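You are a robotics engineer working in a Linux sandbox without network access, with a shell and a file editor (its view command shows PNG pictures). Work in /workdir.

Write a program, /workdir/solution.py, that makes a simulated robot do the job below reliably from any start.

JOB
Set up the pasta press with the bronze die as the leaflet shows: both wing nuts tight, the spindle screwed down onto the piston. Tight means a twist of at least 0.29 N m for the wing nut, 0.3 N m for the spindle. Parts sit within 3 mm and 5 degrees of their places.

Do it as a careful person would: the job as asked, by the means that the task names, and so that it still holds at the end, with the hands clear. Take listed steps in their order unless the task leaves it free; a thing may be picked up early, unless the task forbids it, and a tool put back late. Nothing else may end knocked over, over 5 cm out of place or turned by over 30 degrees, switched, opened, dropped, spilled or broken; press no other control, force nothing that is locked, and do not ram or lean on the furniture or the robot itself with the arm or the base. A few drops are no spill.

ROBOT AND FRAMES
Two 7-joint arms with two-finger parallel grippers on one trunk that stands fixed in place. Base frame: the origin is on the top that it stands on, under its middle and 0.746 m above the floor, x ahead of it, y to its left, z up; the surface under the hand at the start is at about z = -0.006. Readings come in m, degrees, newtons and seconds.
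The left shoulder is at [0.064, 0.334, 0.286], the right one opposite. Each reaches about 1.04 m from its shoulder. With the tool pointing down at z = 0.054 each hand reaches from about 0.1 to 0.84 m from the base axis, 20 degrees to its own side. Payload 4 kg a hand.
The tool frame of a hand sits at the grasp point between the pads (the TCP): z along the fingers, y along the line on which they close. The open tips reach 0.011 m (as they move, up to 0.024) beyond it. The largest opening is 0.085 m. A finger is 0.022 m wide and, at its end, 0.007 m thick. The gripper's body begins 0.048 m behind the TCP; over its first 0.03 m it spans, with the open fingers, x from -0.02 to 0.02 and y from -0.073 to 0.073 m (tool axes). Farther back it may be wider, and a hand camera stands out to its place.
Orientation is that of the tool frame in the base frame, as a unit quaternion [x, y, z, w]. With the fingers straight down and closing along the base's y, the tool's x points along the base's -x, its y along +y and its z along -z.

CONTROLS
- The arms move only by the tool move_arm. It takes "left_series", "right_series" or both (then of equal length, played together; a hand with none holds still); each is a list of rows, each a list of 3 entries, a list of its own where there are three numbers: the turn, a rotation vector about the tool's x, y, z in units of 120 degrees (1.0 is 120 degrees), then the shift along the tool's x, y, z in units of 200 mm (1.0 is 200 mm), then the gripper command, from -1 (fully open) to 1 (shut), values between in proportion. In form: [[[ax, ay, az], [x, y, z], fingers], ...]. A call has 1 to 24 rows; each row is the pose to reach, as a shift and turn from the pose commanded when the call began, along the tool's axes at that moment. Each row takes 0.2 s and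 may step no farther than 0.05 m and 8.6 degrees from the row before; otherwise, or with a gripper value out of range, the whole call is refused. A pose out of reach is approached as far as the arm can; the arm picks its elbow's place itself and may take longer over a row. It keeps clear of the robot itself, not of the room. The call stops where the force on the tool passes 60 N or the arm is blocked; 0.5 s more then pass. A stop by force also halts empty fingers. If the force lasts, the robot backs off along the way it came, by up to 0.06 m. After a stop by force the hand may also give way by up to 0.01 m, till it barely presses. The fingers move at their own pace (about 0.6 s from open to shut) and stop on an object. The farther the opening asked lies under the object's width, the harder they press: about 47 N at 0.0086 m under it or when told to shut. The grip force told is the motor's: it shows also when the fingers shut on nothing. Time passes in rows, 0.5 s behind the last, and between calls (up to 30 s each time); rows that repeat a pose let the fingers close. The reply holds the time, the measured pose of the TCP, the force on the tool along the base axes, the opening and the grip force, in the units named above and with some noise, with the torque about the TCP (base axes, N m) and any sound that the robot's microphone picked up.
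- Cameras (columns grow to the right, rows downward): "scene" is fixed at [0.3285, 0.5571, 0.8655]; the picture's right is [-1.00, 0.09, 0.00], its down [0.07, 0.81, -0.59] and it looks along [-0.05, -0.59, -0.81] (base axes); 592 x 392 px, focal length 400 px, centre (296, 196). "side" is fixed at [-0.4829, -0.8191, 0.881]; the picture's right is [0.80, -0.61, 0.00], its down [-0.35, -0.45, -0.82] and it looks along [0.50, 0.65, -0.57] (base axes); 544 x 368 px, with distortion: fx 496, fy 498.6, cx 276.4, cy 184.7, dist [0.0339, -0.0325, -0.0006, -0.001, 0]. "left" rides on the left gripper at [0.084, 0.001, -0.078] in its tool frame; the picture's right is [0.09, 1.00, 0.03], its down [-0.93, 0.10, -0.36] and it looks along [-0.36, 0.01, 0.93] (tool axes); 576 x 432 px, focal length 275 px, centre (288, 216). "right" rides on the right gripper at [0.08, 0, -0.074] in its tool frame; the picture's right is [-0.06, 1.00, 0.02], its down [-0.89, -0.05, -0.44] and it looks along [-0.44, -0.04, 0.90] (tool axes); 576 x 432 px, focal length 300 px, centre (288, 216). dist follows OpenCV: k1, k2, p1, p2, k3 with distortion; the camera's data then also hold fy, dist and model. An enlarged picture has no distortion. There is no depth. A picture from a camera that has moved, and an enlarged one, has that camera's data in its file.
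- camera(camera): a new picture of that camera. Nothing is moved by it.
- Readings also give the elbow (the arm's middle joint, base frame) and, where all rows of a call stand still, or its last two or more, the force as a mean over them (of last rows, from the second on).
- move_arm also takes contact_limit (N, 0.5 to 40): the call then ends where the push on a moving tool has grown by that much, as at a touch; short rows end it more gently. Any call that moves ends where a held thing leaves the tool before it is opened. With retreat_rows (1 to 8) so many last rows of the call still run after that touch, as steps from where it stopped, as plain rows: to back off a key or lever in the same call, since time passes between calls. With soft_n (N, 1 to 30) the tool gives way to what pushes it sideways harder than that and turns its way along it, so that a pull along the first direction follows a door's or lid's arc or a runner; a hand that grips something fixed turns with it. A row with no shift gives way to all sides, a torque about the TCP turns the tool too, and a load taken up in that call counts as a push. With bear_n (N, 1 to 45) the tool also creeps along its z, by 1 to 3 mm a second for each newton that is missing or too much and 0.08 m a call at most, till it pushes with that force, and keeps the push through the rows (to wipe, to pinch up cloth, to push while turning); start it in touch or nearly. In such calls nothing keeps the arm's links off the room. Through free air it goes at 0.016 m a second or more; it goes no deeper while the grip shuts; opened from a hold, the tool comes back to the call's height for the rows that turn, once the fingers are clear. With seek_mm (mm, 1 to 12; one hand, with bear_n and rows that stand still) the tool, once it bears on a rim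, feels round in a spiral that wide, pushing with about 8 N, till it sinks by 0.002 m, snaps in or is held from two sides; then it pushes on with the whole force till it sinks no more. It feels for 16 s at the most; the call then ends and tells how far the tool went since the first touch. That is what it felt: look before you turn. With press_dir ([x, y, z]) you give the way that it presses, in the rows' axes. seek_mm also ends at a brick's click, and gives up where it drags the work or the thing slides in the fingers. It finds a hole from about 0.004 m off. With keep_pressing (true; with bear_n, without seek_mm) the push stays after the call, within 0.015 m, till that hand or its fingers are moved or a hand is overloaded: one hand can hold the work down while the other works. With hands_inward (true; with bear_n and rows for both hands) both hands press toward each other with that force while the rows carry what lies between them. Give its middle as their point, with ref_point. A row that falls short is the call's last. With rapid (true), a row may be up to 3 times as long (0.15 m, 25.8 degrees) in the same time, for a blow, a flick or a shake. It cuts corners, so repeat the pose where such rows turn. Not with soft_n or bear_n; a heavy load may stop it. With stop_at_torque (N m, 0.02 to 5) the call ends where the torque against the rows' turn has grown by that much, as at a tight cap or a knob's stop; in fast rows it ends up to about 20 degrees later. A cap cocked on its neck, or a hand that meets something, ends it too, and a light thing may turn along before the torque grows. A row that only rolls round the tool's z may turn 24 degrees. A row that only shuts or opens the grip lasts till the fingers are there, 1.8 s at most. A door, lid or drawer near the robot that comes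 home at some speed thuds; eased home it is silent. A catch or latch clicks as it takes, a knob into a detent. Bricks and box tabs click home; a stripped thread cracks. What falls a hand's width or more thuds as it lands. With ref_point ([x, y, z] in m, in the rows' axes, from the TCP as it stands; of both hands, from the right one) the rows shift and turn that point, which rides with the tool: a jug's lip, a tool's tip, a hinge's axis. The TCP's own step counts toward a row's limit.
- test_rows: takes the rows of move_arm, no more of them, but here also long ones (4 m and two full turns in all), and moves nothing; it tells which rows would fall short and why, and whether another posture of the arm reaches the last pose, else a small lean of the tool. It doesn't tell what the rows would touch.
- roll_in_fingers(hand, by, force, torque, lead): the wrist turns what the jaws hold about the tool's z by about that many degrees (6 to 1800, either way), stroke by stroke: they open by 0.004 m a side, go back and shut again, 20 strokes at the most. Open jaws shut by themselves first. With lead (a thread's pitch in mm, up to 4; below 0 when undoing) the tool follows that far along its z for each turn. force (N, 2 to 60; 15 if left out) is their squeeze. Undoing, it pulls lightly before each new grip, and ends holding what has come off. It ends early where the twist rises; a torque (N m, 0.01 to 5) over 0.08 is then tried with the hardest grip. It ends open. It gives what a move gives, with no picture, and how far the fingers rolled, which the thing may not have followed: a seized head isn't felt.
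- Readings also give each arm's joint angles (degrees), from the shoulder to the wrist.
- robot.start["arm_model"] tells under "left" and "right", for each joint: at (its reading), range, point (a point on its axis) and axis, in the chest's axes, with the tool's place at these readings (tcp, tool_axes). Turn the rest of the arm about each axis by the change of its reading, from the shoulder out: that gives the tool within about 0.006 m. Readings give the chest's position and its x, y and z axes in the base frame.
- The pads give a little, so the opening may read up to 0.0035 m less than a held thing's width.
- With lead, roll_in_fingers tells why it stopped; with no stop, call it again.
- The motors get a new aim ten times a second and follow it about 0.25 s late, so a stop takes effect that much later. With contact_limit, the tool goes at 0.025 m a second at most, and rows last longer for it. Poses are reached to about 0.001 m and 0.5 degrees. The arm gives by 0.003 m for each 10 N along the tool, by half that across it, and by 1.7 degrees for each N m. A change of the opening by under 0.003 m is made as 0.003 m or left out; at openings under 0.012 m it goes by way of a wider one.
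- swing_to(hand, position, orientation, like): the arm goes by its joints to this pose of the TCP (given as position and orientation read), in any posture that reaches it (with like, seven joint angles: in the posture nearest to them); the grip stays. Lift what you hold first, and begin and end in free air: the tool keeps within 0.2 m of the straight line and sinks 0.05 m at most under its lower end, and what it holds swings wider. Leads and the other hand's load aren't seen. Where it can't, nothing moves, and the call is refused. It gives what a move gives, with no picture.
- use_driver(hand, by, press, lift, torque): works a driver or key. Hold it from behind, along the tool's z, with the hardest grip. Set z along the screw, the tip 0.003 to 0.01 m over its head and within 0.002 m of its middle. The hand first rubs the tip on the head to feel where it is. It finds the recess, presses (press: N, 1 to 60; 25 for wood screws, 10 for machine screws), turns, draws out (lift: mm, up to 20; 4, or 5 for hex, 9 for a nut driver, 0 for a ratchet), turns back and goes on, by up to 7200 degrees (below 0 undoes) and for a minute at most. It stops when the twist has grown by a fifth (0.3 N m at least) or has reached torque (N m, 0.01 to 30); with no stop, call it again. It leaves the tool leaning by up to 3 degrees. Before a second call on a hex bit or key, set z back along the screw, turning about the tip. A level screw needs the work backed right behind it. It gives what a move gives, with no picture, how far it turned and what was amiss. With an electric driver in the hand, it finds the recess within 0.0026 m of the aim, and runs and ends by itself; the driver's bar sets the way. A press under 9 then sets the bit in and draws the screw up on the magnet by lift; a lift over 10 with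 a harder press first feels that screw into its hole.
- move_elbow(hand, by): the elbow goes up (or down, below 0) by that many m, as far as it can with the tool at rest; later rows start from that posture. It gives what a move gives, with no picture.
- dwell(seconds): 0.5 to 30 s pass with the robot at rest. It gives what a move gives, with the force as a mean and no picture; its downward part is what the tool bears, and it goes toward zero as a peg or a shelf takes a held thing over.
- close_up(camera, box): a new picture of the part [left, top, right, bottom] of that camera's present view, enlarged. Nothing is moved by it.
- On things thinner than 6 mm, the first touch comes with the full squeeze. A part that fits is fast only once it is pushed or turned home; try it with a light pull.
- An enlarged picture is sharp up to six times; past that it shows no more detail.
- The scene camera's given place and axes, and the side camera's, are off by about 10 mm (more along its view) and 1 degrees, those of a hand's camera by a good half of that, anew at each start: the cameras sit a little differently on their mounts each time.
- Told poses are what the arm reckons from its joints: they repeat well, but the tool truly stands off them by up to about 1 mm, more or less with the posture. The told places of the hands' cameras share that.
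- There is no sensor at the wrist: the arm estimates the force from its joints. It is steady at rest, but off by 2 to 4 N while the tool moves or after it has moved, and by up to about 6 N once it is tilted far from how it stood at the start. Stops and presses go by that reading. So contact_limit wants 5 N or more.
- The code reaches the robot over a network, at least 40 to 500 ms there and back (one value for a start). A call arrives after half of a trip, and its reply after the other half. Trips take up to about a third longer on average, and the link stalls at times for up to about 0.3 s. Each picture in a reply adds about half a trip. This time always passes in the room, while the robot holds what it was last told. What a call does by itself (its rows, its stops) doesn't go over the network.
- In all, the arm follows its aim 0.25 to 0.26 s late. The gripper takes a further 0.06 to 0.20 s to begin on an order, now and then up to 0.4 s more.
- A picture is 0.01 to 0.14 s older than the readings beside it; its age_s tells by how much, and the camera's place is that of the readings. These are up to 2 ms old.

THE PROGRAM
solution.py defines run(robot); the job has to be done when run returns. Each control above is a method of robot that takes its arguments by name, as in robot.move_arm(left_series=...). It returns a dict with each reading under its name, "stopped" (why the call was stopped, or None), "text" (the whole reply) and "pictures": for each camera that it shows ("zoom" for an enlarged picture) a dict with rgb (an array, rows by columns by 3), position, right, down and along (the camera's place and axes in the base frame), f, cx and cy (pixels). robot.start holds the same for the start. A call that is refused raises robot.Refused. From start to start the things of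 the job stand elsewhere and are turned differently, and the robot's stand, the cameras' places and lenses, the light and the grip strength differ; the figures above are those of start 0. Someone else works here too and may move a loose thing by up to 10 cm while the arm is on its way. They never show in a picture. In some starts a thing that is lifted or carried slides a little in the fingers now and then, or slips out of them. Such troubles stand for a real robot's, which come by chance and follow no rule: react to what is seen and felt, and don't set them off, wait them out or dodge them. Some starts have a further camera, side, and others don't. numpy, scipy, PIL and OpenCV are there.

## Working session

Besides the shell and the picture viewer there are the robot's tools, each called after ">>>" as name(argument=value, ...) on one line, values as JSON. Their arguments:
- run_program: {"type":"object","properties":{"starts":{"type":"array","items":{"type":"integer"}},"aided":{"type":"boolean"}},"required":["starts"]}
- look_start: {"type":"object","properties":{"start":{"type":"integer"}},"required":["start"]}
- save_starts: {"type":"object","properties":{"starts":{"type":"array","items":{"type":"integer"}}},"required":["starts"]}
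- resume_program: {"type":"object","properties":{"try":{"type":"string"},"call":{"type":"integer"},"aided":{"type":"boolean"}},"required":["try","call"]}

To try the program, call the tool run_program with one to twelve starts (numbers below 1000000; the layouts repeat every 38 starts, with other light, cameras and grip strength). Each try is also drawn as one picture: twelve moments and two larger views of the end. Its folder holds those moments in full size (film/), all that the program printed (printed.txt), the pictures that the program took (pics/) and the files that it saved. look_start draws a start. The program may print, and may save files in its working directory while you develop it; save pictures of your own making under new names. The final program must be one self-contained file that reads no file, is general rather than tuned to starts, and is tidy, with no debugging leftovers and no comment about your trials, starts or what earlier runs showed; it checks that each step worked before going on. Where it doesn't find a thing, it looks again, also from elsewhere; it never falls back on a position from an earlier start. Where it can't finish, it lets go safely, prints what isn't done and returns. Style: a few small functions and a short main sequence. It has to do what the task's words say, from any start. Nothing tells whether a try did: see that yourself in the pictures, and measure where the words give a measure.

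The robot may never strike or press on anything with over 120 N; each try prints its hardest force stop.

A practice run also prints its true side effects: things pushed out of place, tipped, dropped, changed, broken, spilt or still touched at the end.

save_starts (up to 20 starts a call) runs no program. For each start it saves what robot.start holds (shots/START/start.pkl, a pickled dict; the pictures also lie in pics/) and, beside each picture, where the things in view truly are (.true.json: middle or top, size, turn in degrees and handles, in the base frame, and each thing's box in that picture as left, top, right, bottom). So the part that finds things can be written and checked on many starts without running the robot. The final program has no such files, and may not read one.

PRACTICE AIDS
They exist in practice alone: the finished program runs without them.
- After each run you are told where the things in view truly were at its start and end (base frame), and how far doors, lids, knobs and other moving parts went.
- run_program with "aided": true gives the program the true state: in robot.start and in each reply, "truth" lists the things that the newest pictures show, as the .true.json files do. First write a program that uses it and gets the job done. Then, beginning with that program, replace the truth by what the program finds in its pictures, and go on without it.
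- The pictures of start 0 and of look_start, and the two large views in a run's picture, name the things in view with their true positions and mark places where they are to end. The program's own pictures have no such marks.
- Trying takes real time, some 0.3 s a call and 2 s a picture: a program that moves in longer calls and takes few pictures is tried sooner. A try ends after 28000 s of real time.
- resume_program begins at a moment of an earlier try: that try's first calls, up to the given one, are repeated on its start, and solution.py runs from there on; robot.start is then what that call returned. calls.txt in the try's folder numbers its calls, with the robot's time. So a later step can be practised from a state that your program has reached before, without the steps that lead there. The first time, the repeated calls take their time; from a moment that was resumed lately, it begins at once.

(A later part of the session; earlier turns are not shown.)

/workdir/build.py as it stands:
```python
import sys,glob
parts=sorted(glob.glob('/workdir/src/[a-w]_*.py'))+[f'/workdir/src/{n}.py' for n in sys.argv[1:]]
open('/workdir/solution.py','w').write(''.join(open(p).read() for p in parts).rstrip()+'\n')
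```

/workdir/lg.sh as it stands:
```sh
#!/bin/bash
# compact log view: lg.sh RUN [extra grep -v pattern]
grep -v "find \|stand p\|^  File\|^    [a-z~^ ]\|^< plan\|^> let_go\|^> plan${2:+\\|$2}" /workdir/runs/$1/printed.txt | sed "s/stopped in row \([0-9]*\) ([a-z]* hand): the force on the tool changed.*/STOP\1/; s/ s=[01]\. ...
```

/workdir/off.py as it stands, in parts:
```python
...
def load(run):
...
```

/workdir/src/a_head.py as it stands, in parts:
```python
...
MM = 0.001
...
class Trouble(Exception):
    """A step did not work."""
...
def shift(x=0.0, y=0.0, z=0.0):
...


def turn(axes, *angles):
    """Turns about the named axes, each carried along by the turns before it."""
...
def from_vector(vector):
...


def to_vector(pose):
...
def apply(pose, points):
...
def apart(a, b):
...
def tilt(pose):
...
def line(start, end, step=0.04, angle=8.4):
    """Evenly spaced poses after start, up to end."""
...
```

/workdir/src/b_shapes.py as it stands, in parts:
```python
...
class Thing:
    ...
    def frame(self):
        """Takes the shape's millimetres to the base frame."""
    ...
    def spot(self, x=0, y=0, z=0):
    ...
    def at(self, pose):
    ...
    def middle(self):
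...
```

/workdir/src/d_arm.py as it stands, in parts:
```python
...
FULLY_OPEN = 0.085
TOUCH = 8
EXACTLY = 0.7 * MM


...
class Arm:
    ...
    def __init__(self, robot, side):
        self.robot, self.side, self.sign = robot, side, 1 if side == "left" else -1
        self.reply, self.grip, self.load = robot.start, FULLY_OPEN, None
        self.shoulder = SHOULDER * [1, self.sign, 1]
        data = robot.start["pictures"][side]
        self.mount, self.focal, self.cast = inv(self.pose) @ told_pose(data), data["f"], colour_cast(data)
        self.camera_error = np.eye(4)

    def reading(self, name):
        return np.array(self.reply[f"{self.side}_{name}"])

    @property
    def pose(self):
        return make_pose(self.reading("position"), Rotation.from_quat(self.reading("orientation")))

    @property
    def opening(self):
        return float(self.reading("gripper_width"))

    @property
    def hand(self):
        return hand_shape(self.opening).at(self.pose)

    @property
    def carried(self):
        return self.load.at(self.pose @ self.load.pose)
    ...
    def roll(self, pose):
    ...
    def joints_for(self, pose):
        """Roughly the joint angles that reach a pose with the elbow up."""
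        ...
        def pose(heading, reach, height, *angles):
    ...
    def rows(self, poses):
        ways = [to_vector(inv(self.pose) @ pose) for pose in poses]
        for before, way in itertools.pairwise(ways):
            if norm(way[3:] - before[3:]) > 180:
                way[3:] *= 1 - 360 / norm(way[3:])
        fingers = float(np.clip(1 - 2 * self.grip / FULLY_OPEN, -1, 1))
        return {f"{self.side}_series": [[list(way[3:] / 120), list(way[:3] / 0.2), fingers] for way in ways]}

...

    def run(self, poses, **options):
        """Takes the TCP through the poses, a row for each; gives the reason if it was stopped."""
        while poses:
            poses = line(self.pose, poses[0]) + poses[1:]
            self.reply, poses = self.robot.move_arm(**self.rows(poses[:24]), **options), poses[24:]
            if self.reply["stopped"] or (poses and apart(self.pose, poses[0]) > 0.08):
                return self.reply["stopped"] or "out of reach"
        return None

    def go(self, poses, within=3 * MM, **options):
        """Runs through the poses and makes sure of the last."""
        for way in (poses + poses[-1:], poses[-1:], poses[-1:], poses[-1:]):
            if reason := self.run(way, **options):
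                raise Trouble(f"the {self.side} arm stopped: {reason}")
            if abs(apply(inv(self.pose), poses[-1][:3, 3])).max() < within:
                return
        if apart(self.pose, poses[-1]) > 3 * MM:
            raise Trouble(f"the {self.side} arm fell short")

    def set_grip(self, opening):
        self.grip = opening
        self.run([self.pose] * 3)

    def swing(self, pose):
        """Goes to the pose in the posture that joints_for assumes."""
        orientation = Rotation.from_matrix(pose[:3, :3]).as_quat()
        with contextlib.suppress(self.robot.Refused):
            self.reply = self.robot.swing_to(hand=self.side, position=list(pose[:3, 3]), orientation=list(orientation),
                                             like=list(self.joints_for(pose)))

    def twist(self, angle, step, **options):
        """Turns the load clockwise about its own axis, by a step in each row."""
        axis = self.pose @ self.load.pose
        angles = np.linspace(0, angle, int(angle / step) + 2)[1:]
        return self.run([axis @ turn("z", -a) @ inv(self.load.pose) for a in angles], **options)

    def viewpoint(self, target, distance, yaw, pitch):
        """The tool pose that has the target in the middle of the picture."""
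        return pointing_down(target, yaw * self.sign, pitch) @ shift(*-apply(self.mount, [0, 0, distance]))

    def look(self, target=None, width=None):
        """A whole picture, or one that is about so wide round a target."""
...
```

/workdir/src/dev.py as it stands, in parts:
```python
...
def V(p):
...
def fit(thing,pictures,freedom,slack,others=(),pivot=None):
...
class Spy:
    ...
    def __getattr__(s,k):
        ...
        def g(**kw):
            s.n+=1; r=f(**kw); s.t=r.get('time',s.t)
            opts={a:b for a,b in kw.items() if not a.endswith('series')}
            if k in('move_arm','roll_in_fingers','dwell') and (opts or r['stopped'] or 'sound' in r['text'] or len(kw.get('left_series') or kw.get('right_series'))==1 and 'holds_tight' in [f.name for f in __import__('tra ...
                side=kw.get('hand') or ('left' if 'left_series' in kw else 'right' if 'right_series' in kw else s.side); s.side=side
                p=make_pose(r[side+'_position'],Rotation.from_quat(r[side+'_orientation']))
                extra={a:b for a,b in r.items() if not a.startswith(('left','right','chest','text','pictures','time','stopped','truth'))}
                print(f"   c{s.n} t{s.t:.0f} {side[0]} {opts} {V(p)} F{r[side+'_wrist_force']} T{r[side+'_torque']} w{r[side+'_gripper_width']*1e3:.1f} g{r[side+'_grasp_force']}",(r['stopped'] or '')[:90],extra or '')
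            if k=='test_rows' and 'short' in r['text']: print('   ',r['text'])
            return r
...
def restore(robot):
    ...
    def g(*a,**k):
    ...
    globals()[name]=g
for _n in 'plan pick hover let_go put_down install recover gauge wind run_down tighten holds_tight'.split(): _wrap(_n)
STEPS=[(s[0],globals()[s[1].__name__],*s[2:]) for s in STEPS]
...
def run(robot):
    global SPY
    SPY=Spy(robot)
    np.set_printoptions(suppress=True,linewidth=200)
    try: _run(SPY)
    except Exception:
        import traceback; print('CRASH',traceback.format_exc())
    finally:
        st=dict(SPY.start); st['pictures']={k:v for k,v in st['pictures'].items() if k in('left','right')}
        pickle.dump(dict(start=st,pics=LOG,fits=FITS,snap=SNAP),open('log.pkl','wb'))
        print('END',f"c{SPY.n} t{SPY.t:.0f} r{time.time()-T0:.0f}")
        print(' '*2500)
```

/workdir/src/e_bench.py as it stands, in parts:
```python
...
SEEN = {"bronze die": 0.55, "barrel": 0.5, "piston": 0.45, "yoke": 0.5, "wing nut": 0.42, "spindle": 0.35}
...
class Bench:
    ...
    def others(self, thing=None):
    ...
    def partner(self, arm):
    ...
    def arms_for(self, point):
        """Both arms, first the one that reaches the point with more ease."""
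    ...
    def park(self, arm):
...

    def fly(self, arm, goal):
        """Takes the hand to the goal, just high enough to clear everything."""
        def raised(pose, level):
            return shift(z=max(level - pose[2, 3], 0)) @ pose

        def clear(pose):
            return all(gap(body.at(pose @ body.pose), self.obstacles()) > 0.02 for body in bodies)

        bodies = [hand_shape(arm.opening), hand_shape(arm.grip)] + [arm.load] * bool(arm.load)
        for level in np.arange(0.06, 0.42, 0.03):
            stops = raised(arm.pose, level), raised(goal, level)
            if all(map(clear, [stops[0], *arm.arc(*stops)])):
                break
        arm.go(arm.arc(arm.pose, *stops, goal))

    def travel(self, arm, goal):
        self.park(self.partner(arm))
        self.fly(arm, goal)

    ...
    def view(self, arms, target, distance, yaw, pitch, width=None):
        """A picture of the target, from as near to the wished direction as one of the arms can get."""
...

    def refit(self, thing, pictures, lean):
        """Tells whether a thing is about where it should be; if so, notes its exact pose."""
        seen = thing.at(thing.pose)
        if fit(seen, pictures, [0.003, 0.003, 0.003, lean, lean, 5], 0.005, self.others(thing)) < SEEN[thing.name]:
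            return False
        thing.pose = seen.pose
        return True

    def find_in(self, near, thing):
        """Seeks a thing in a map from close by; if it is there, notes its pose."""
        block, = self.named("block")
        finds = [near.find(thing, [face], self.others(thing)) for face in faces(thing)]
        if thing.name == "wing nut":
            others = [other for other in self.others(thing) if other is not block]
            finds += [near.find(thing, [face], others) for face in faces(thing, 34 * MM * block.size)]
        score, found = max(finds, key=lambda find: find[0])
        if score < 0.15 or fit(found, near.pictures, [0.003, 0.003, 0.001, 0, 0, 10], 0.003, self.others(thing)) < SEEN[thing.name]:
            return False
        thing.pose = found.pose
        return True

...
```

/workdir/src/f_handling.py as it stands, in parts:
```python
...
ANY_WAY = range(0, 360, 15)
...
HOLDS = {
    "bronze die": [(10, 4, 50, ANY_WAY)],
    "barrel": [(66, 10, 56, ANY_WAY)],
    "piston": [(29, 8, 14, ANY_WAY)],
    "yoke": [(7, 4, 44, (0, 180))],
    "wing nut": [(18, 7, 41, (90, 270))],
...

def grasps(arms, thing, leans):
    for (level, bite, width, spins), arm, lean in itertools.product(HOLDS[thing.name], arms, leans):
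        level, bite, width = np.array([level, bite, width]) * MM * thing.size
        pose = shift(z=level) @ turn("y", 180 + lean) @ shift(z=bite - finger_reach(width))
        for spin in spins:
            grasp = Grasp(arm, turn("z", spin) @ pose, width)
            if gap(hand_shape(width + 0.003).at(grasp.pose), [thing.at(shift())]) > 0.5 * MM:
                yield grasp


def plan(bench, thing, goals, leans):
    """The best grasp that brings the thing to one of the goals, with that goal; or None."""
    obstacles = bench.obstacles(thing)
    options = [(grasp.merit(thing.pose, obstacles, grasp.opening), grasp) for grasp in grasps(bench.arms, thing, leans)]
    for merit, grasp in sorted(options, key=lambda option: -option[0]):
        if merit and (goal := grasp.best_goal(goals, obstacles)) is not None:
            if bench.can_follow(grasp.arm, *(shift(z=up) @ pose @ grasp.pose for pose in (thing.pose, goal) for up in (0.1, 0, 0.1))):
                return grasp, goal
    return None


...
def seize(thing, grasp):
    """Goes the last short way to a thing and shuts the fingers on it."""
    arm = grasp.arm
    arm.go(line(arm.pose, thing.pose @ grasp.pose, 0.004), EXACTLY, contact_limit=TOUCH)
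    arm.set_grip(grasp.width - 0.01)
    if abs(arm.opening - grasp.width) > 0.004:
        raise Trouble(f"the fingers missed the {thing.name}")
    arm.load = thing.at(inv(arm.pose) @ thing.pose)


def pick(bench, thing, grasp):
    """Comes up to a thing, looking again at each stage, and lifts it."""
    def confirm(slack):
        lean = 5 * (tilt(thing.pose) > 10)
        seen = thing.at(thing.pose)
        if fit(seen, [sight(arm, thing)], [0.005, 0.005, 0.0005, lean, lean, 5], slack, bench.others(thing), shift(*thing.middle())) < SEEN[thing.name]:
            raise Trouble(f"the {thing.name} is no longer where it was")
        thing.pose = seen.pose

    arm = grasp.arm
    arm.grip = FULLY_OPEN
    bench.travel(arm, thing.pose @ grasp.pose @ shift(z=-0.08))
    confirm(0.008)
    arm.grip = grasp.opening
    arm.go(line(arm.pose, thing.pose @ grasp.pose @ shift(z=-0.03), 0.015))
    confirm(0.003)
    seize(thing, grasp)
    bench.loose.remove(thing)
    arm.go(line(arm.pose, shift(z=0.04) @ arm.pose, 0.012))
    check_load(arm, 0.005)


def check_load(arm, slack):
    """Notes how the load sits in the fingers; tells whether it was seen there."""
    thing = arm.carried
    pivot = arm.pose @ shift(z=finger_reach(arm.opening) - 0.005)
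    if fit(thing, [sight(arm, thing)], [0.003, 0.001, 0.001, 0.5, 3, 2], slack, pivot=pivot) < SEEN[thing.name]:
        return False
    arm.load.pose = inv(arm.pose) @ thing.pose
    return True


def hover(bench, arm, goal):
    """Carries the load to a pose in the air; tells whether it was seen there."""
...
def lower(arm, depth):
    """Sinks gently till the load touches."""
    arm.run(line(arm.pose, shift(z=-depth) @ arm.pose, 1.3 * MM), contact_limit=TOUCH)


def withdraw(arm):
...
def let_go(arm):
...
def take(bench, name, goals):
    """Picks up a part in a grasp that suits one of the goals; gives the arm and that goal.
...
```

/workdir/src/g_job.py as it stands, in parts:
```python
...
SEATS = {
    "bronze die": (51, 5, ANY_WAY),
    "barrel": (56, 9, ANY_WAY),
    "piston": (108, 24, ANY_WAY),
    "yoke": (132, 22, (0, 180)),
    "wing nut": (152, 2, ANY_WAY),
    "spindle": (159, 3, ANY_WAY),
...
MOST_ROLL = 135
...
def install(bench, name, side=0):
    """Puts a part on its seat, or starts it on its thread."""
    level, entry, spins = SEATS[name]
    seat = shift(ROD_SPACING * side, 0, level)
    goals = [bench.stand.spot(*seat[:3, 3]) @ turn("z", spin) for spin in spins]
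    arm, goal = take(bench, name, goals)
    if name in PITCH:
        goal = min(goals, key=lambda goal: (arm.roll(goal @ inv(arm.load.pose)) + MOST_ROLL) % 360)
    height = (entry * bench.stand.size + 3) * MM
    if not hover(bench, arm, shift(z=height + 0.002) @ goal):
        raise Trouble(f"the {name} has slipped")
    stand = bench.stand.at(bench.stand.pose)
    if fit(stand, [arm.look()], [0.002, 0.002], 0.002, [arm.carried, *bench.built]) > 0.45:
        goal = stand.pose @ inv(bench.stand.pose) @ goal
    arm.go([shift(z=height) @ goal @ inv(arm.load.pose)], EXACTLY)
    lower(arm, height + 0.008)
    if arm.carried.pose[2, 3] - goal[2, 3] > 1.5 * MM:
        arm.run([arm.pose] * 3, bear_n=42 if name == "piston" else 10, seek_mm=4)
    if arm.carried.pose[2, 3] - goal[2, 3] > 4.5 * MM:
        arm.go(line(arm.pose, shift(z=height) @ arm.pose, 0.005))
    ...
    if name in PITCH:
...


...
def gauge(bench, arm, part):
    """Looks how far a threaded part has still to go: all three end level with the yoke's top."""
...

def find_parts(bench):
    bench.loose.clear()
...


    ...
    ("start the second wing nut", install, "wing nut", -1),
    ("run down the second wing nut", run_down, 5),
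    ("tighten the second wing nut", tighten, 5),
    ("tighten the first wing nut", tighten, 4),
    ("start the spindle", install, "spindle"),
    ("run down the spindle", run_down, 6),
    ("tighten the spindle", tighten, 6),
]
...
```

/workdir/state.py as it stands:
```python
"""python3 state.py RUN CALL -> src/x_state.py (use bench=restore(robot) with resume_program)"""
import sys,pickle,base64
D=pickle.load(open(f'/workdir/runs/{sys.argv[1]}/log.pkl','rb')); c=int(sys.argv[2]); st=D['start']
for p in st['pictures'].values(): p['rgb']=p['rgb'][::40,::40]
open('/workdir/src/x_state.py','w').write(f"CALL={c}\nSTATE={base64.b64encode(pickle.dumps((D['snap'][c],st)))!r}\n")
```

View /workdir/v/a.png

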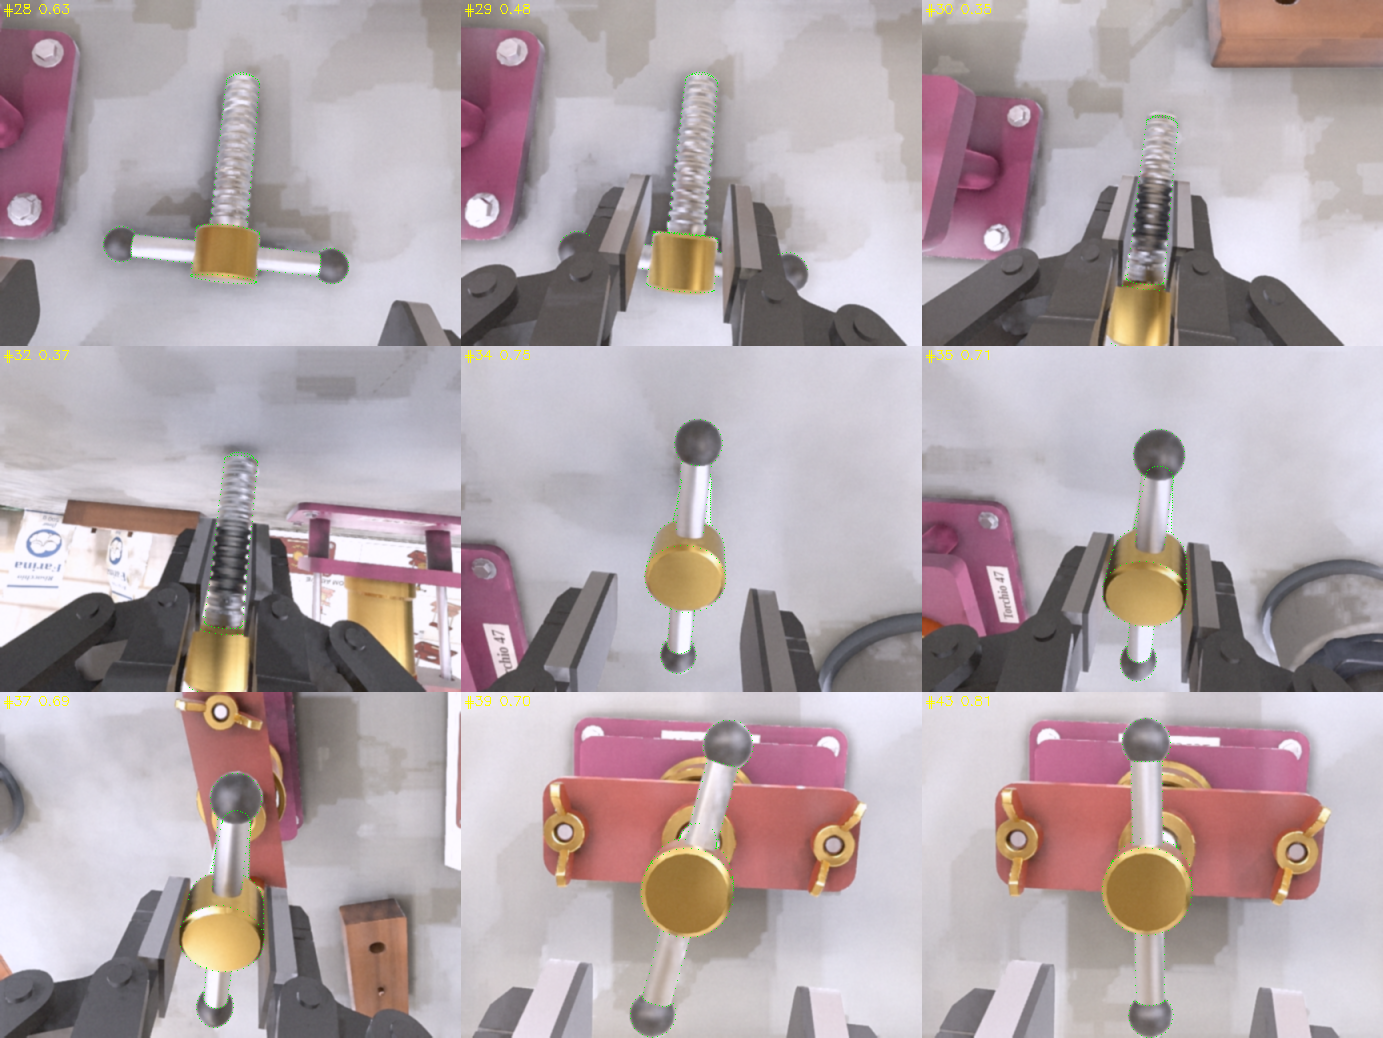

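```bash
cd /workdir && python3 - <<'EOF'
def sub(path,a,b,n=1):
    s=open(path).read(); assert s.count(a)>=1,(path,a); open(path,'w').write(s.replace(a,b) if n==0 else s.replace(a,b,n))
open('ed.py','w').write('''def sub(path,a,b,n=1):
    path='/workdir/src/'+path+'.py'; s=open(path).read(); assert s.count(a)>=1,(path,a); open(path,'w').write(s.replace(a,b) if n==0 else s.replace(a,b,n))
def cut(path,a,z,b):
    """replace from a up to (not including) z"""
    path='/workdir/src/'+path+'.py'; s=open(path).read(); i=s.index(a); j=s.index(z,i+1); open(path,'w').write(s[:i]+b+s[j:])
''')
from ed import *
sub('d_arm','EXACTLY = 0.7 * MM\n','PLAY = np.array([0.6 * MM] * 3 + [0.3] * 3)\n')
sub('d_arm','''        self.camera_error = np.eye(4)
''','''        self.camera_error, self.last_aim = np.eye(4), self.pose
''')
sub('d_arm','''    @property
    def opening(self):''','''    @property
    def aim(self):
        """The commanded pose, from which rows count: it lies within the motors' play of the measured one."""
        return self.pose @ from_vector(np.clip(to_vector(inv(self.pose) @ self.last_aim), -PLAY, PLAY))

    @property
    def opening(self):''')
sub('d_arm','ways = [to_vector(inv(self.pose) @ pose)','ways = [to_vector(inv(self.aim) @ pose)')
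cut('d_arm','    def run(self','    def swing(','''    def run(self, poses, **options):
        """Takes the TCP through the poses, a row for each; gives the reason if it was stopped."""
        while poses:
            poses = line(self.aim, poses[0]) + poses[1:]
            batch, poses = poses[:24], poses[24:]
            self.reply = self.robot.move_arm(**self.rows(batch), **options)
            reason = self.reply["stopped"] or (apart(self.pose, batch[-1]) > 0.05 and "out of reach")
            self.last_aim = self.pose if reason else batch[-1]
            if reason:
                return reason
        return None

    def go(self, poses, **options):
        """Runs through the poses and makes sure of the last."""
        for way in (poses + poses[-1:], poses[-1:], poses[-1:]):
            if reason := self.run(way, **options):
                raise Trouble(f"the {self.side} arm stopped: {reason}")
            if apart(self.pose, poses[-1]) < 1.1 * MM:
                return
        if apart(self.pose, poses[-1]) > 3 * MM:
            raise Trouble(f"the {self.side} arm fell short")

    def set_grip(self, opening):
        self.grip = opening
        self.run([self.aim] * 2)

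''')
sub('d_arm','''like=list(self.joints_for(pose)))
''','''like=list(self.joints_for(pose)))
            self.last_aim = self.pose
''')
cut('d_arm','    def twist(','    def viewpoint','''    def twist(self, angle, step, pivot=shift(), **options):
        """Turns the hand clockwise, a step in each row, about the z axis of a pivot in the tool frame."""
        angles = np.linspace(0, angle, int(abs(angle) / step) + 2)[1:]
        return self.run([self.aim @ pivot @ turn("z", a) @ inv(pivot) for a in angles], **options)

''')
sub('f_handling',', EXACTLY','',0); sub('g_job',', EXACTLY','',0)
EOF
python3 - <<'EOF'
import pickle
D=pickle.load(open('/workdir/runs/024_start2/log.pkl','rb')); print(sorted(D['snap']))
EOF
python3 state.py 024_start2 201 ; cat > src/x_exp.py <<'EOF'
def run(robot):
    bench=restore(robot); arm=bench.arms[1]
    goal=bench.stand.spot(56,0,152.5)@turn('z',180)
    stand = bench.stand.at(bench.stand.pose); fit(stand, [arm.look()], [0.002, 0.002], 0.002, [arm.carried, *bench.built]); goal = stand.pose @ inv(bench.stand.pose) @ goal
    print(V(goal),V(goal@inv(arm.load.pose)))
    arm.go([shift(z=.003)@goal@inv(arm.load.pose)]); lower(arm,.01)
    for k in range(6):
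        arm.twist(45,8,arm.load.pose@turn('x',180),bear_n=5,stop_at_torque=.35)
        p=arm.aim
        print('PULL',bool(arm.run(line(arm.aim,shift(z=.008)@arm.aim,.001),contact_limit=12)))
        arm.run([p])
EOF
python3 build.py x_state x_exp dev
```

```text
[188, 189, 197, 201, 206, 208, 215, 224, 286, 294, 316, 323, 326, 334, 339, 346, 348, 355, 363, 426, 433, 441, 445, 447, 454, 462, 477, 484, 490, 492, 499, 500, 509, 514, 515, 517, 518, 526, 531, 537, 540, 548, 556, 612, 616, 618, 626, 634, 649, 655, 660, 662, 669, 673, 680, 684, 686, 693, 697, 706, 710, 712, 719, 723]
```

>>> resume_program(try="024_start2", call=201)

```text
start 2: the program ran to its end; ended at 366 s after 21 calls; force stops 0; side effects: press nut0 is still touched; picture: runs/025_start2/film.png
truly, at the start (base frame, m): bronze die middle [0.264, 0.282, -0.002], turned -136.0 degrees; loaded barrel middle [0.061, 0.205, 0.029], turned -78.0 degrees; piston middle [0.387, 0.115, 0.009], turned -56.0 degrees; yoke middle [0.319, -0.349, 0.006], turned -121.0 degrees; wing nut middle [0.43, -0.288, 0.036], turned 149.0 degrees; wing nut middle [0.431, -0.353, 0.036], turned 48.0 degrees; spindle middle [0.291, -0.145, 0.002], turned -90.0 degrees; leaflet middle [0.564, 0.093, 0.119], turned -82.0 degrees; parts block middle [0.434, -0.263, 0.012], turned -83.0 degrees; steel ribbon die middle [0.359, 0.246, -0.002], turned -126.0 degrees
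truly, at the end (base frame, m): loaded barrel middle [0.298, 0.015, 0.085], turned 18.0 degrees; piston middle [0.298, 0.015, 0.117], turned -83.0 degrees; yoke middle [0.298, 0.016, 0.138], turned -86.0 degrees; wing nut middle [0.294, 0.071, 0.153], turned 4.0 degrees; wing nut middle [0.431, -0.353, 0.036], turned 48.0 degrees; spindle middle [0.291, -0.145, 0.002], turned -90.0 degrees; steel ribbon die middle [0.359, 0.246, -0.002], turned -126.0 degrees; leaflet middle [0.564, 0.093, 0.119], turned -82.0 degrees; parts block middle [0.434, -0.263, 0.012], turned -83.0 degrees
```

```bash
cd /workdir && ./lg.sh 025_start2; python3 state.py 024_start2 499; cat > src/x_exp.py <<'EOF'
def run(robot):
    bench=restore(robot); arm=bench.arms[0]; part=bench.built[4]
    HOLDS['wing nut']=[(7,3,17,(0,180))]
    grasp = min(grasps([arm], part, [0]), key=lambda g: (-g.width, (arm.roll(part.pose @ g.pose) + MOST_ROLL) % 360))
    arm.grip = grasp.width + 0.008
    bench.travel(arm, shift(z=0.025) @ part.pose @ grasp.pose)
    seize(part, grasp)
    for k in range(30):
        if arm.twist(2,1.1,stop_at_torque=5): break
    withdraw(arm)
    part.pose=part.pose@turn('z',-10)
    gauge(bench,arm,part)
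EOF
python3 build.py x_state x_exp dev
```

```text
[294.2 71.3 143.0 y-86.6 t0.0] [294.5 70.8 176.2 y-176.5 t179.9]
   c204 t334 r cl [294.0 70.8 176.1 y-175.9 t179.6] F[0.8, -1.3, 1.0] T[0.11, 0.24, 0.03] w42.0 g57.4 STOP6
   c205 t336 r tw [294.0 71.1 176.0 y139.0 t179.5] F[1.2, -3.7, 4.3] T[0.16, 0.18, -0.03] w42.0 g58.1  
   c206 t339 r {'contact_limit': 12} [294.0 71.0 176.0 y139.1 t179.6] F[1.0, -1.5, -0.2] T[0.15, 0.1, -0.05] w42.0 g58.4 STOP8
PULL True
   c208 t341 r tw [294.1 71.1 175.8 y93.9 t179.6] F[4.6, -2.5, 3.5] T[-0.25, 0.72, 0.1] w42.0 g58.0  
   c209 t344 r {'contact_limit': 12} [294.1 71.0 175.8 y93.7 t179.6] F[3.7, -2.2, 0.3] T[0.12, 0.2, -0.05] w42.0 g58.0 STOP9
PULL True
   c211 t347 r tw [294.1 70.9 175.7 y49.5 t179.2] F[4.9, -3.6, 5.5] T[-0.07, 0.41, -0.01] w42.0 g58.2  
   c212 t349 r {'contact_limit': 12} [294.1 70.9 175.7 y49.5 t179.1] F[4.2, -1.8, 0.7] T[0.14, 0.3, -0.01] w42.0 g57.5 STOP9
PULL True
   c214 t352 r tw [294.1 71.1 175.4 y4.0 t179.2] F[4.6, -4.6, 5.3] T[-0.27, -0.1, -0.03] w42.0 g58.1  
   c215 t355 r {'contact_limit': 12} [294.1 71.1 175.4 y4.0 t179.2] F[6.9, -0.7, -9.7] T[-0.1, -0.19, -0.03] w42.0 g57.8  
PULL False
   c217 t358 r tw [294.1 71.1 175.2 y-40.9 t179.3] F[4.4, -4.4, 3.7] T[-0.44, 0.27, 0.12] w42.0 g58.0  
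   c218 t360 r {'contact_limit': 12} [294.1 71.1 175.3 y-40.7 t179.3] F[5.3, -0.2, -10.9] T[-0.18, 0.13, 0.08] w42.0 g58.8  
PULL False
   c220 t363 r tw [294.2 71.0 175.1 y-86.0 t179.7] F[6.4, -4.2, 3.4] T[-0.14, 0.97, -0.01] w42.0 g57.3  
   c221 t366 r {'contact_limit': 12} [294.2 70.9 175.1 y-86.0 t179.8] F[4.1, -1.8, -1.4] T[0.06, 0.2, 0.05] w42.0 g57.9 STOP9
PULL True
END c222 t366 r56
```

>>> resume_program(try="024_start2", call=499)

```text
start 2: the program ran to its end; ended at 1095 s after 43 calls; force stops 0; side effects: none; picture: runs/026_start2/film.png
truly, at the start (base frame, m): bronze die middle [0.264, 0.282, -0.002], turned -136.0 degrees; loaded barrel middle [0.061, 0.205, 0.029], turned -78.0 degrees; piston middle [0.387, 0.115, 0.009], turned -56.0 degrees; yoke middle [0.319, -0.349, 0.006], turned -121.0 degrees; wing nut middle [0.43, -0.288, 0.036], turned 149.0 degrees; wing nut middle [0.431, -0.353, 0.036], turned 48.0 degrees; spindle middle [0.291, -0.145, 0.002], turned -90.0 degrees; leaflet middle [0.564, 0.093, 0.119], turned -82.0 degrees; parts block middle [0.434, -0.263, 0.012], turned -83.0 degrees; steel ribbon die middle [0.359, 0.246, -0.002], turned -126.0 degrees
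truly, at the end (base frame, m): loaded barrel middle [0.298, 0.015, 0.085], turned 17.0 degrees; piston middle [0.298, 0.015, 0.117], turned -83.0 degrees; yoke middle [0.298, 0.016, 0.138], turned -86.0 degrees; wing nut middle [0.294, 0.071, 0.147], turned 131.0 degrees; wing nut middle [0.301, -0.041, 0.146], turned 7.0 degrees; spindle middle [0.291, -0.145, 0.002], turned -90.0 degrees; leaflet middle [0.564, 0.093, 0.119], turned -82.0 degrees; steel ribbon die middle [0.359, 0.246, -0.002], turned -126.0 degrees; parts block middle [0.434, -0.263, 0.012], turned -83.0 degrees
```

```bash
cd /workdir && ./lg.sh 026_start2 | sed "s/{'stop_at_torque': 5}//"
```

```text
   c502 t1046 l cl [294.1 69.8 163.8 y-20.1 t179.7] F[-0.3, -0.5, 1.2] T[-0.03, -0.03, 0.01] w25.5 g0.1  
   c504 t1049 l  [294.2 70.5 163.6 y-21.6 t179.8] F[2.5, 0.5, 0.0] T[0.03, 0.23, 0.25] w16.8 g53.9  
   c505 t1050 l  [294.1 70.6 163.6 y-23.7 t179.6] F[1.1, 3.2, 1.0] T[-0.23, 0.26, 0.18] w16.8 g53.5  
   c506 t1051 l  [294.0 70.7 163.6 y-25.9 t179.7] F[0.0, 1.5, 0.1] T[0.02, 0.05, 0.33] w16.8 g54.1  
   c507 t1052 l  [294.3 70.6 163.6 y-27.8 t179.5] F[0.6, 2.8, 1.5] T[0.02, 0.27, 0.26] w16.8 g53.8  
   c508 t1053 l  [294.2 70.7 163.6 y-29.8 t179.8] F[1.9, 2.2, 0.4] T[-0.17, 0.29, 0.2] w16.8 g53.1  
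   c509 t1054 l  [294.3 70.6 163.6 y-31.7 t179.6] F[1.8, 2.0, 0.6] T[0.14, 0.1, 0.26] w16.8 g53.7  
   c510 t1055 l  [294.2 70.7 163.6 y-33.2 t179.5] F[-0.1, 2.7, 1.2] T[0.21, 0.09, 0.27] w16.8 g53.0  
   c511 t1056 l  [294.4 70.7 163.6 y-35.6 t179.4] F[0.0, 2.3, -0.6] T[0.19, 0.21, 0.05] w16.8 g53.1  
   c512 t1057 l  [294.2 70.7 163.6 y-37.4 t179.6] F[0.8, 1.5, -0.2] T[0.11, -0.06, 0.16] w16.8 g52.6  
   c513 t1058 l  [294.4 70.7 163.5 y-39.5 t179.5] F[1.0, 2.6, -1.1] T[-0.06, -0.04, 0.3] w16.8 g51.7  
   c514 t1060 l  [294.1 70.8 163.5 y-41.3 t179.8] F[1.4, 2.6, 0.2] T[0.11, -0.02, 0.28] w16.8 g51.4  
   c515 t1061 l  [294.4 70.7 163.5 y-43.7 t179.7] F[1.3, 1.6, 1.0] T[0.34, -0.12, 0.12] w16.8 g51.9  
   c516 t1062 l  [294.2 70.8 163.5 y-45.4 t179.6] F[1.3, 1.2, -0.3] T[0.3, -0.08, 0.32] w16.8 g51.8  
   c517 t1063 l  [294.4 70.7 163.5 y-47.2 t179.5] F[2.1, 0.7, -0.8] T[0.24, -0.03, 0.29] w16.8 g52.2  
   c518 t1064 l  [294.4 70.7 163.5 y-49.2 t179.8] F[1.6, 1.6, -0.6] T[0.02, 0.02, 0.4] w16.8 g51.9  
   c519 t1065 l  [294.5 70.6 163.5 y-51.3 t179.7] F[2.3, 2.0, 0.1] T[0.17, 0.28, 0.41] w16.8 g52.4  
   c520 t1066 l  [294.5 70.6 163.5 y-53.1 t179.7] F[0.9, 1.8, -0.6] T[0.23, -0.49, 0.52] w16.8 g52.4  
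   c521 t1067 l  [294.5 70.6 163.4 y-55.0 t179.8] F[0.4, 2.5, -0.4] T[0.01, -0.46, 0.56] w16.8 g53.5  
   c522 t1068 l  [294.5 70.6 163.4 y-57.2 t179.9] F[1.9, 1.0, -0.8] T[0.33, -0.24, 0.67] w16.8 g53.8  
   c523 t1070 l  [294.5 70.6 163.4 y-59.0 t179.7] F[0.3, 2.8, -0.5] T[-0.24, 0.21, 0.3] w16.8 g53.9  
   c524 t1070 l  [294.6 70.5 163.4 y-60.9 t179.7] F[-0.8, 3.2, -1.3] T[-0.22, -0.63, 0.34] w16.8 g53.7  
   c525 t1072 l  [294.6 70.6 163.4 y-62.9 t179.7] F[0.2, 3.2, 1.9] T[0.1, 0.15, 0.37] w16.8 g53.8  
   c526 t1073 l  [294.6 70.5 163.4 y-65.0 t179.6] F[1.2, 3.2, 2.7] T[-0.02, 0.27, 0.42] w16.8 g54.4  
   c527 t1074 l  [294.6 70.5 163.4 y-66.7 t179.7] F[0.0, 1.9, -0.2] T[-0.08, -0.74, 0.46] w16.8 g54.1  
   c528 t1075 l  [294.6 70.5 163.4 y-68.7 t179.6] F[2.6, 0.3, 0.1] T[0.41, 0.53, 0.58] w16.8 g54.6  
   c529 t1076 l  [294.7 70.5 163.4 y-70.8 t179.7] F[0.9, 1.2, -1.0] T[0.32, -0.17, 0.82] w16.8 g54.3  
   c530 t1077 l  [294.7 70.5 163.4 y-72.4 t179.5] F[2.6, 1.8, -2.5] T[0.17, 0.46, 0.82] w16.8 g54.6  
   c531 t1078 l  [294.7 70.4 163.4 y-74.4 t179.5] F[-0.8, 3.5, -0.7] T[-0.2, -0.41, 0.68] w16.8 g55.3  
   c532 t1079 l  [294.7 70.5 163.4 y-76.4 t179.5] F[1.3, 2.6, 2.8] T[0.36, 0.16, 0.81] w16.8 g54.8  
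   c533 t1080 l  [294.7 70.4 163.4 y-78.6 t179.5] F[3.6, 0.9, 0.8] T[0.45, 0.71, 0.9] w16.8 g54.8  
> gauge c535 t1083 r709   wing nut[294.6 70.6 135.6 y149.8 t0.0]
   fit#0 yoke p[0, 1] q=0.82 [298.2 15.1 122.8 y93.6 t0.3] moved [0.2 0.2 0.2]
   fit#1 wing nut p[0, 1] q=0.47 [294.6 70.6 135.3 y142.3 t0.0] moved [ 0.   0.1 -0.3]
< gauge 0.00044
END c542 t1094 r718
```

```bash
cd /workdir; python3 state.py 024_start2 626; sed -i "s/part=bench.built\[4\]/part=bench.built[6]/; s/range(30)/range(20)/; s/arm.twist(2,1.1/arm.twist(3,1.6/" src/x_exp.py; python3 build.py x_state x_exp dev
```

```text
(no output)
```

>>> resume_program(try="024_start2", call=626)

```text
start 2: the program ran to its end; ended at 1373 s after 26 calls; force stops 1, the hardest at 60 N; side effects: press spindle is still touched; picture: runs/027_start2/film.png
truly, at the start (base frame, m): bronze die middle [0.264, 0.282, -0.002], turned -136.0 degrees; loaded barrel middle [0.061, 0.205, 0.029], turned -78.0 degrees; piston middle [0.387, 0.115, 0.009], turned -56.0 degrees; yoke middle [0.319, -0.349, 0.006], turned -121.0 degrees; wing nut middle [0.43, -0.288, 0.036], turned 149.0 degrees; wing nut middle [0.431, -0.353, 0.036], turned 48.0 degrees; spindle middle [0.291, -0.145, 0.002], turned -90.0 degrees; leaflet middle [0.564, 0.093, 0.119], turned -82.0 degrees; parts block middle [0.434, -0.263, 0.012], turned -83.0 degrees; steel ribbon die middle [0.359, 0.246, -0.002], turned -126.0 degrees
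truly, at the end (base frame, m): loaded barrel middle [0.298, 0.015, 0.085], turned 17.0 degrees; piston middle [0.298, 0.014, 0.117], turned -83.0 degrees; yoke middle [0.298, 0.015, 0.138], turned -86.0 degrees; wing nut middle [0.294, 0.071, 0.147], turned 160.0 degrees; wing nut middle [0.301, -0.041, 0.146], turned 7.0 degrees; spindle middle [0.298, 0.015, 0.181], turned 6.0 degrees; leaflet middle [0.564, 0.093, 0.119], turned -82.0 degrees; steel ribbon die middle [0.359, 0.246, -0.002], turned -126.0 degrees; parts block middle [0.434, -0.263, 0.012], turned -83.0 degrees
```

```bash
cd /workdir && ./lg.sh 027_start2 | sed "s/{'stop_at_torque': 5}//"
```

```text
   c629 t1346 l cl [297.6 14.5 230.3 y6.2 t179.8] F[-0.9, -0.1, -1.1] T[-0.11, -0.06, 0.07] w33.9 g0.1  
   c631 t1349 l  [297.4 14.6 230.1 y4.7 t179.8] F[-2.2, -0.8, -0.8] T[-0.08, 0.04, 0.67] w26.0 g55.4  
   c632 t1350 l  [298.1 14.7 230.1 y1.4 t179.9] F[-3.0, -0.5, -0.1] T[-0.17, -0.33, 0.52] w26.0 g54.8  
   c633 t1351 l  [297.5 14.7 230.1 y-1.7 t179.8] F[-1.1, -1.1, 1.1] T[0.03, -0.02, 0.32] w25.5 g55.3  
   c634 t1352 l  [298.1 14.7 230.1 y-4.2 t179.8] F[-0.7, -0.3, 0.7] T[-0.26, -0.12, 0.55] w25.5 g54.3  
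   c635 t1353 l  [298.0 14.7 230.2 y-6.9 t179.9] F[-0.8, 0.2, -0.7] T[-0.36, -0.14, 0.76] w25.5 g53.9  
   c636 t1354 l  [297.7 14.7 230.2 y-9.9 t179.7] F[-1.5, -0.1, -1.7] T[-0.1, -0.2, 0.88] w26.0 g55.2  
   c637 t1355 l  [297.2 14.9 230.1 y-13.2 t179.7] F[-1.8, -0.1, -0.3] T[0.05, 0.01, 0.75] w26.0 g55.1  
   c638 t1356 l  [297.8 14.8 230.1 y-16.2 t179.7] F[-2.1, -0.6, 0.0] T[-0.11, -0.23, 0.58] w26.0 g55.5  
   c639 t1357 l  [298.4 14.6 230.1 y-19.5 t179.7] F[0.6, -1.2, -1.1] T[-0.07, -0.07, 0.55] w26.0 g55.0  
   c640 t1358 l  [297.7 14.6 230.2 y-22.8 t179.7] F[1.5, -1.4, -2.5] T[-0.02, 0.07, 0.4] w25.5 g55.1  
   c641 t1359 l  [297.6 14.7 230.2 y-25.5 t179.8] F[-0.1, -0.7, -1.5] T[0.05, -0.05, 0.54] w25.5 g55.3  
   c642 t1360 l  [297.9 14.6 230.2 y-27.8 t179.7] F[-0.6, -1.9, -0.6] T[0.09, 0.05, 0.99] w25.5 g55.2  
   c643 t1362 l  [298.0 14.5 230.2 y-29.0 t179.7] F[0.9, -4.4, -0.1] T[0.12, 0.2, 1.85] w26.0 g55.5  
   c644 t1363 l  [298.2 14.5 230.2 y-29.8 t179.8] F[-0.5, -5.4, -0.2] T[0.15, 0.18, 3.07] w26.3 g56.8  
   c645 t1364 l  [298.3 14.8 230.1 y-31.2 t179.6] F[-1.2, -6.5, -0.1] T[0.11, 0.06, 3.84] w27.2 g61.5  
   c646 t1365 l  [298.8 14.6 229.9 y-33.2 t179.5] F[-1.7, -6.8, -1.0] T[0.19, 0.05, 4.39] w28.3 g61.7  
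   c647 t1366 l  [299.7 14.8 229.9 y-35.2 t179.6] F[-0.6, -5.4, -0.6] T[-0.03, -0.07, 4.94] w30.0 g62.1  
   c648 t1367 l  [300.5 14.8 229.8 y-37.1 t179.7] F[-1.8, -5.9, -0.2] T[-0.05, -0.14, 5.51] w31.6 g61.2  
   c649 t1368 l  [301.0 14.9 229.4 y-39.2 t179.7] F[0.5, -6.2, -0.3] T[-0.03, 0.0, 6.09] w33.6 g61.9  
   c650 t1369 l  [302.0 15.2 229.4 y-41.5 t179.7] F[0.8, -7.3, -0.5] T[0.1, 0.0, 7.01] w35.6 g61.8  
   c652 t1372 l {} [296.6 14.3 235.0 y-47.4 t179.7] F[1.5, -3.1, -1.6] T[0.05, 0.11, 0.8] w44.5 g10.0 stopped in row 4 (left hand): the force on the tool passed its limit at 60 N (the readin
CRASH Traceback (most recent call last):
<run_path>.Trouble: the left arm stopped: stopped in row 4 (left hand): the force on the tool passed its limit at 60 N (the readings are from after the stop); the commanded pose is now the m

END c652 t1372 r400
```

```bash
cd /workdir; python3 - <<'EOF'
from ed import *
cut('g_job','    "wing nut": (152','def find_parts','''    "wing nut": (152.5, 1, ANY_WAY),
    "spindle": (163, 1, ANY_WAY),
}
ROD_SPACING, YOKE_TOP = 56, 12

# The pitch of each thread, and a hold on the hub, in which the wings or the bar bear on the fingers if it slips.
THREADS = {"wing nut": (1.5 * MM, (7, 3, 17, (0, 180))), "spindle": (4 * MM, (80, 9, 26, (0, 180)))}
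MOST_ROLL = 135

# Twists in N m. The arm's estimate may be 0.3 too high, so TIGHT lies well over what the job asks.
SNUG, TIGHT = 0.4, 0.8


def seat(bench, arm, goal):
    """Brings the load home, or starts it on its thread; if that fails, it is lifted off again."""
    name = arm.load.name
    height = (SEATS[name][1] * bench.stand.size + 4) * MM
    if not hover(bench, arm, shift(z=height) @ goal):
        raise Trouble(f"the {name} has slipped")
    stand = bench.stand.at(bench.stand.pose)
    if fit(stand, [arm.look()], [0.002, 0.002], 0.002, [arm.carried, *bench.built]) > 0.45:
        arm.go([stand.pose @ inv(bench.stand.pose) @ shift(z=height) @ goal @ inv(arm.load.pose)])
    lower(arm, height + 0.008)
    if arm.carried.pose[2, 3] > goal[2, 3] + 2 * MM:
        arm.run([arm.aim] * 3, bear_n=42 if name == "piston" else 12, seek_mm=4)
    if arm.carried.pose[2, 3] > goal[2, 3] + 3.5 * MM:
        arm.go(line(arm.aim, shift(z=height) @ arm.aim, 0.005))
    elif name in THREADS:
        arm.twist(MOST_ROLL - arm.roll(arm.pose), 8, arm.load.pose @ turn("x", 180), bear_n=5, stop_at_torque=SNUG)
        lower(arm, -0.008)
    return arm.carried.pose[2, 3] < goal[2, 3] + 3.5 * MM


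def both_sides(bench, arm, part):
    return [bench.view([arm], part.middle(), 0.25, yaw, 15, 0.16) for yaw in (180, 0)]


def install(bench, name, side=0):
    """Fetches a part, puts it in its place and looks whether it sits there."""
    level, _, spins = SEATS[name]
    goals = [bench.stand.spot(ROD_SPACING * side, 0, level) @ turn("z", spin) for spin in spins]
    arm, goal = take(bench, name, goals)
    if name in THREADS:
        goal = min(goals, key=lambda goal: (arm.roll(goal @ inv(arm.load.pose)) + MOST_ROLL) % 360)
    if not any(seat(bench, arm, goal) for _ in range(3)):
        raise Trouble(f"the {name} does not go home")
    bench.loose.append(part := let_go(arm))
    if not bench.refit(part, both_sides(bench, arm, part), 3) or apart(part.pose, goal) > 3 * MM or tilt(part.pose) > 4:
        raise Trouble(f"the {name} is not seated")
    bench.built.append(bench.loose.pop())


def gauge(bench, arm, part):
    """Looks how far a threaded part has still to go: all three end level with the yoke's top."""
    yoke = bench.built[3]
    pictures = both_sides(bench, arm, part)
    if not (bench.refit(yoke, pictures, 1) and bench.refit(part, pictures, 0, range(0, 40, 10))):
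        raise Trouble(f"the {part.name} is not on its thread")
    return part.pose[2, 3] - yoke.spot(z=YOKE_TOP)[2, 3]


def wind(bench, arm, part, angle, step, torque):
    """Turns a part down its thread, stroke by stroke; tells whether the twist reached that torque on the way."""
    pitch, hold = THREADS[part.name]
    part.pose = shift(*part.pose[:3, 3]) @ turn("z", to_vector(part.pose)[5])
    for stroke in range(int(angle / 180) + 3):
        grasp = min(grasps([arm], part, [hold], [0]), key=lambda g: (arm.roll(part.pose @ g.pose) + MOST_ROLL) % 360)
        if stroke:
            arm.twist(arm.roll(part.pose @ grasp.pose) - arm.roll(arm.pose), 23)
        else:
            bench.travel(arm, shift(z=0.03) @ part.pose @ grasp.pose, grasp.opening)
        seize(part, grasp)
        roll = arm.roll(arm.pose)
        stopped = arm.twist(min(angle, MOST_ROLL - roll), step, bear_n=5, stop_at_torque=torque)
        reached = "torque" in str(stopped) and "torque" in str(arm.twist(15, 1, stop_at_torque=torque))
        turned = arm.roll(arm.pose) - roll
        part.pose, angle = part.pose @ turn("z", -turned) @ shift(z=-pitch * turned / 360), angle - turned
        withdraw(arm)
        if reached or angle < 10:
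            return reached
    return False


def run_down(bench, index):
    """Screws a part down till it all but touches; one nut tightened alone would cock the yoke."""
    part = bench.built[index]
    arm = bench.arms_for(part.middle())[0]
    for _ in range(5):
        angle = 360 * gauge(bench, arm, part) / THREADS[part.name][0] - 90
        if angle < 60:
            return
        wind(bench, arm, part, angle * (0.75 if angle > 720 else 1), 15, SNUG)
    raise Trouble(f"the {part.name} does not run down its thread")


def tighten(bench, index):
    part = bench.built[index]
    arm = bench.arms_for(part.middle())[0]
    run_down(bench, index)
    if not wind(bench, arm, part, 720, 2, TIGHT) or abs(gauge(bench, arm, part)) > 2.5 * MM:
        raise Trouble(f"the {part.name} does not come tight on its seat")


''')
sub('g_job','    ("run down the second wing nut", run_down, 5),\n','')
sub('g_job','    ("run down the spindle", run_down, 6),\n','')
sub('g_job','''    if fit(stand, [arm.look()], [0.002, 0.002], 0.002, [arm.carried, *bench.built]) > 0.45:
        arm.go([stand.pose @ inv(bench.stand.pose) @ shift(z=height) @ goal @ inv(arm.load.pose)])
''','''    if fit(stand, [arm.look()], [0.002, 0.002], 0.002, [arm.carried, *bench.built]) > 0.45:
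        goal = stand.pose @ inv(bench.stand.pose) @ goal
    arm.go([shift(z=height) @ goal @ inv(arm.load.pose)])
''')
sub('f_handling','def grasps(arms, thing, leans):','def grasps(arms, thing, holds, leans):')
sub('f_handling','product(HOLDS[thing.name], arms','product(holds, arms')
sub('f_handling','grasps(bench.arms, thing, leans)','grasps(bench.arms, thing, HOLDS[thing.name], leans)')
sub('f_handling','    arm.grip = FULLY_OPEN\n    bench.travel','    bench.travel')
sub('f_handling','pivot=pivot) < SEEN[thing.name]','pivot=pivot) < 0.7 * SEEN[thing.name]')
sub('f_handling','''    """Sinks gently till the load touches."""
    arm.run(line(arm.pose, shift(z=-depth) @ arm.pose''','''    """Sinks gently, or rises, till something holds the load back."""
    arm.run(line(arm.aim, shift(z=-depth) @ arm.aim''')
sub('e_bench','''    def fly(self, arm, goal):
        """Takes the hand to the goal, just high enough to clear everything."""''','''    def fly(self, arm, goal, opening=FULLY_OPEN):
        """Takes the hand to the goal, just high enough to clear everything; empty fingers go to that opening."""''')
sub('e_bench','        bodies = [','        arm.grip = arm.grip if arm.load else opening\n        bodies = [')
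sub('e_bench','''    def travel(self, arm, goal):
        self.park(self.partner(arm))
        self.fly(arm, goal)''','''    def travel(self, arm, goal, opening=FULLY_OPEN):
        self.park(self.partner(arm))
        self.fly(arm, goal, opening)''')
cut('e_bench','    def refit(','    def find_in','''    def refit(self, thing, pictures, lean, spins=(0,)):
        """Tells whether a thing is about where it should be; if so, notes its exact pose."""
        guesses = [thing.at(thing.pose @ turn("z", spin)) for spin in spins]
        scores = [fit(guess, pictures, [0.003, 0.003, 0.003, lean, lean, 5], 0.005, self.others(thing)) for guess in guesses]
        if max(scores) < SEEN[thing.name]:
            return False
        thing.pose = guesses[np.argmax(scores)].pose
        return True

''')
sub('dev'," holds_tight'","'")
sub('dev',"'plan pick hover","'plan pick seat")
sub('dev',"""        print('END',""","""        for t in BENCH[-1].built: print('BUILT',t.name,apply(inv(BENCH[-1].stand.frame),t.pose[:3,3]).round(1),round(tilt(t.pose),1))
        print('END',""")
EOF
cat > sm.sh <<'EOF'
#!/bin/bash
# short summary of runs: sm.sh 028
for d in /workdir/runs/$1*; do echo "== $(basename $d)"; grep "Trouble\|CRASH\|Error\|^END\|Not done\|set up\|seek_mm\|< seat False\|sound\|left the tool" $d/printed.txt | sed "s/ F\[.*g[0-9.]* / /; s/stopped in row [0-9]* ([a-z]* hand)://; s/{'bear_n': \([0-9]*\), 'seek_mm': 4}/seek\1/" | cut -c1-150; grep "^< gauge" $d/printed.txt | awk '{printf "%.2f ",$3*1000} END{print ""}'; grep ^BUILT $d/printed.txt | cut -c7- | tr -s ' ' | tr '\n' ';'; echo; done
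EOF
chmod +x sm.sh; python3 build.py dev
```

```text
(no output)
```

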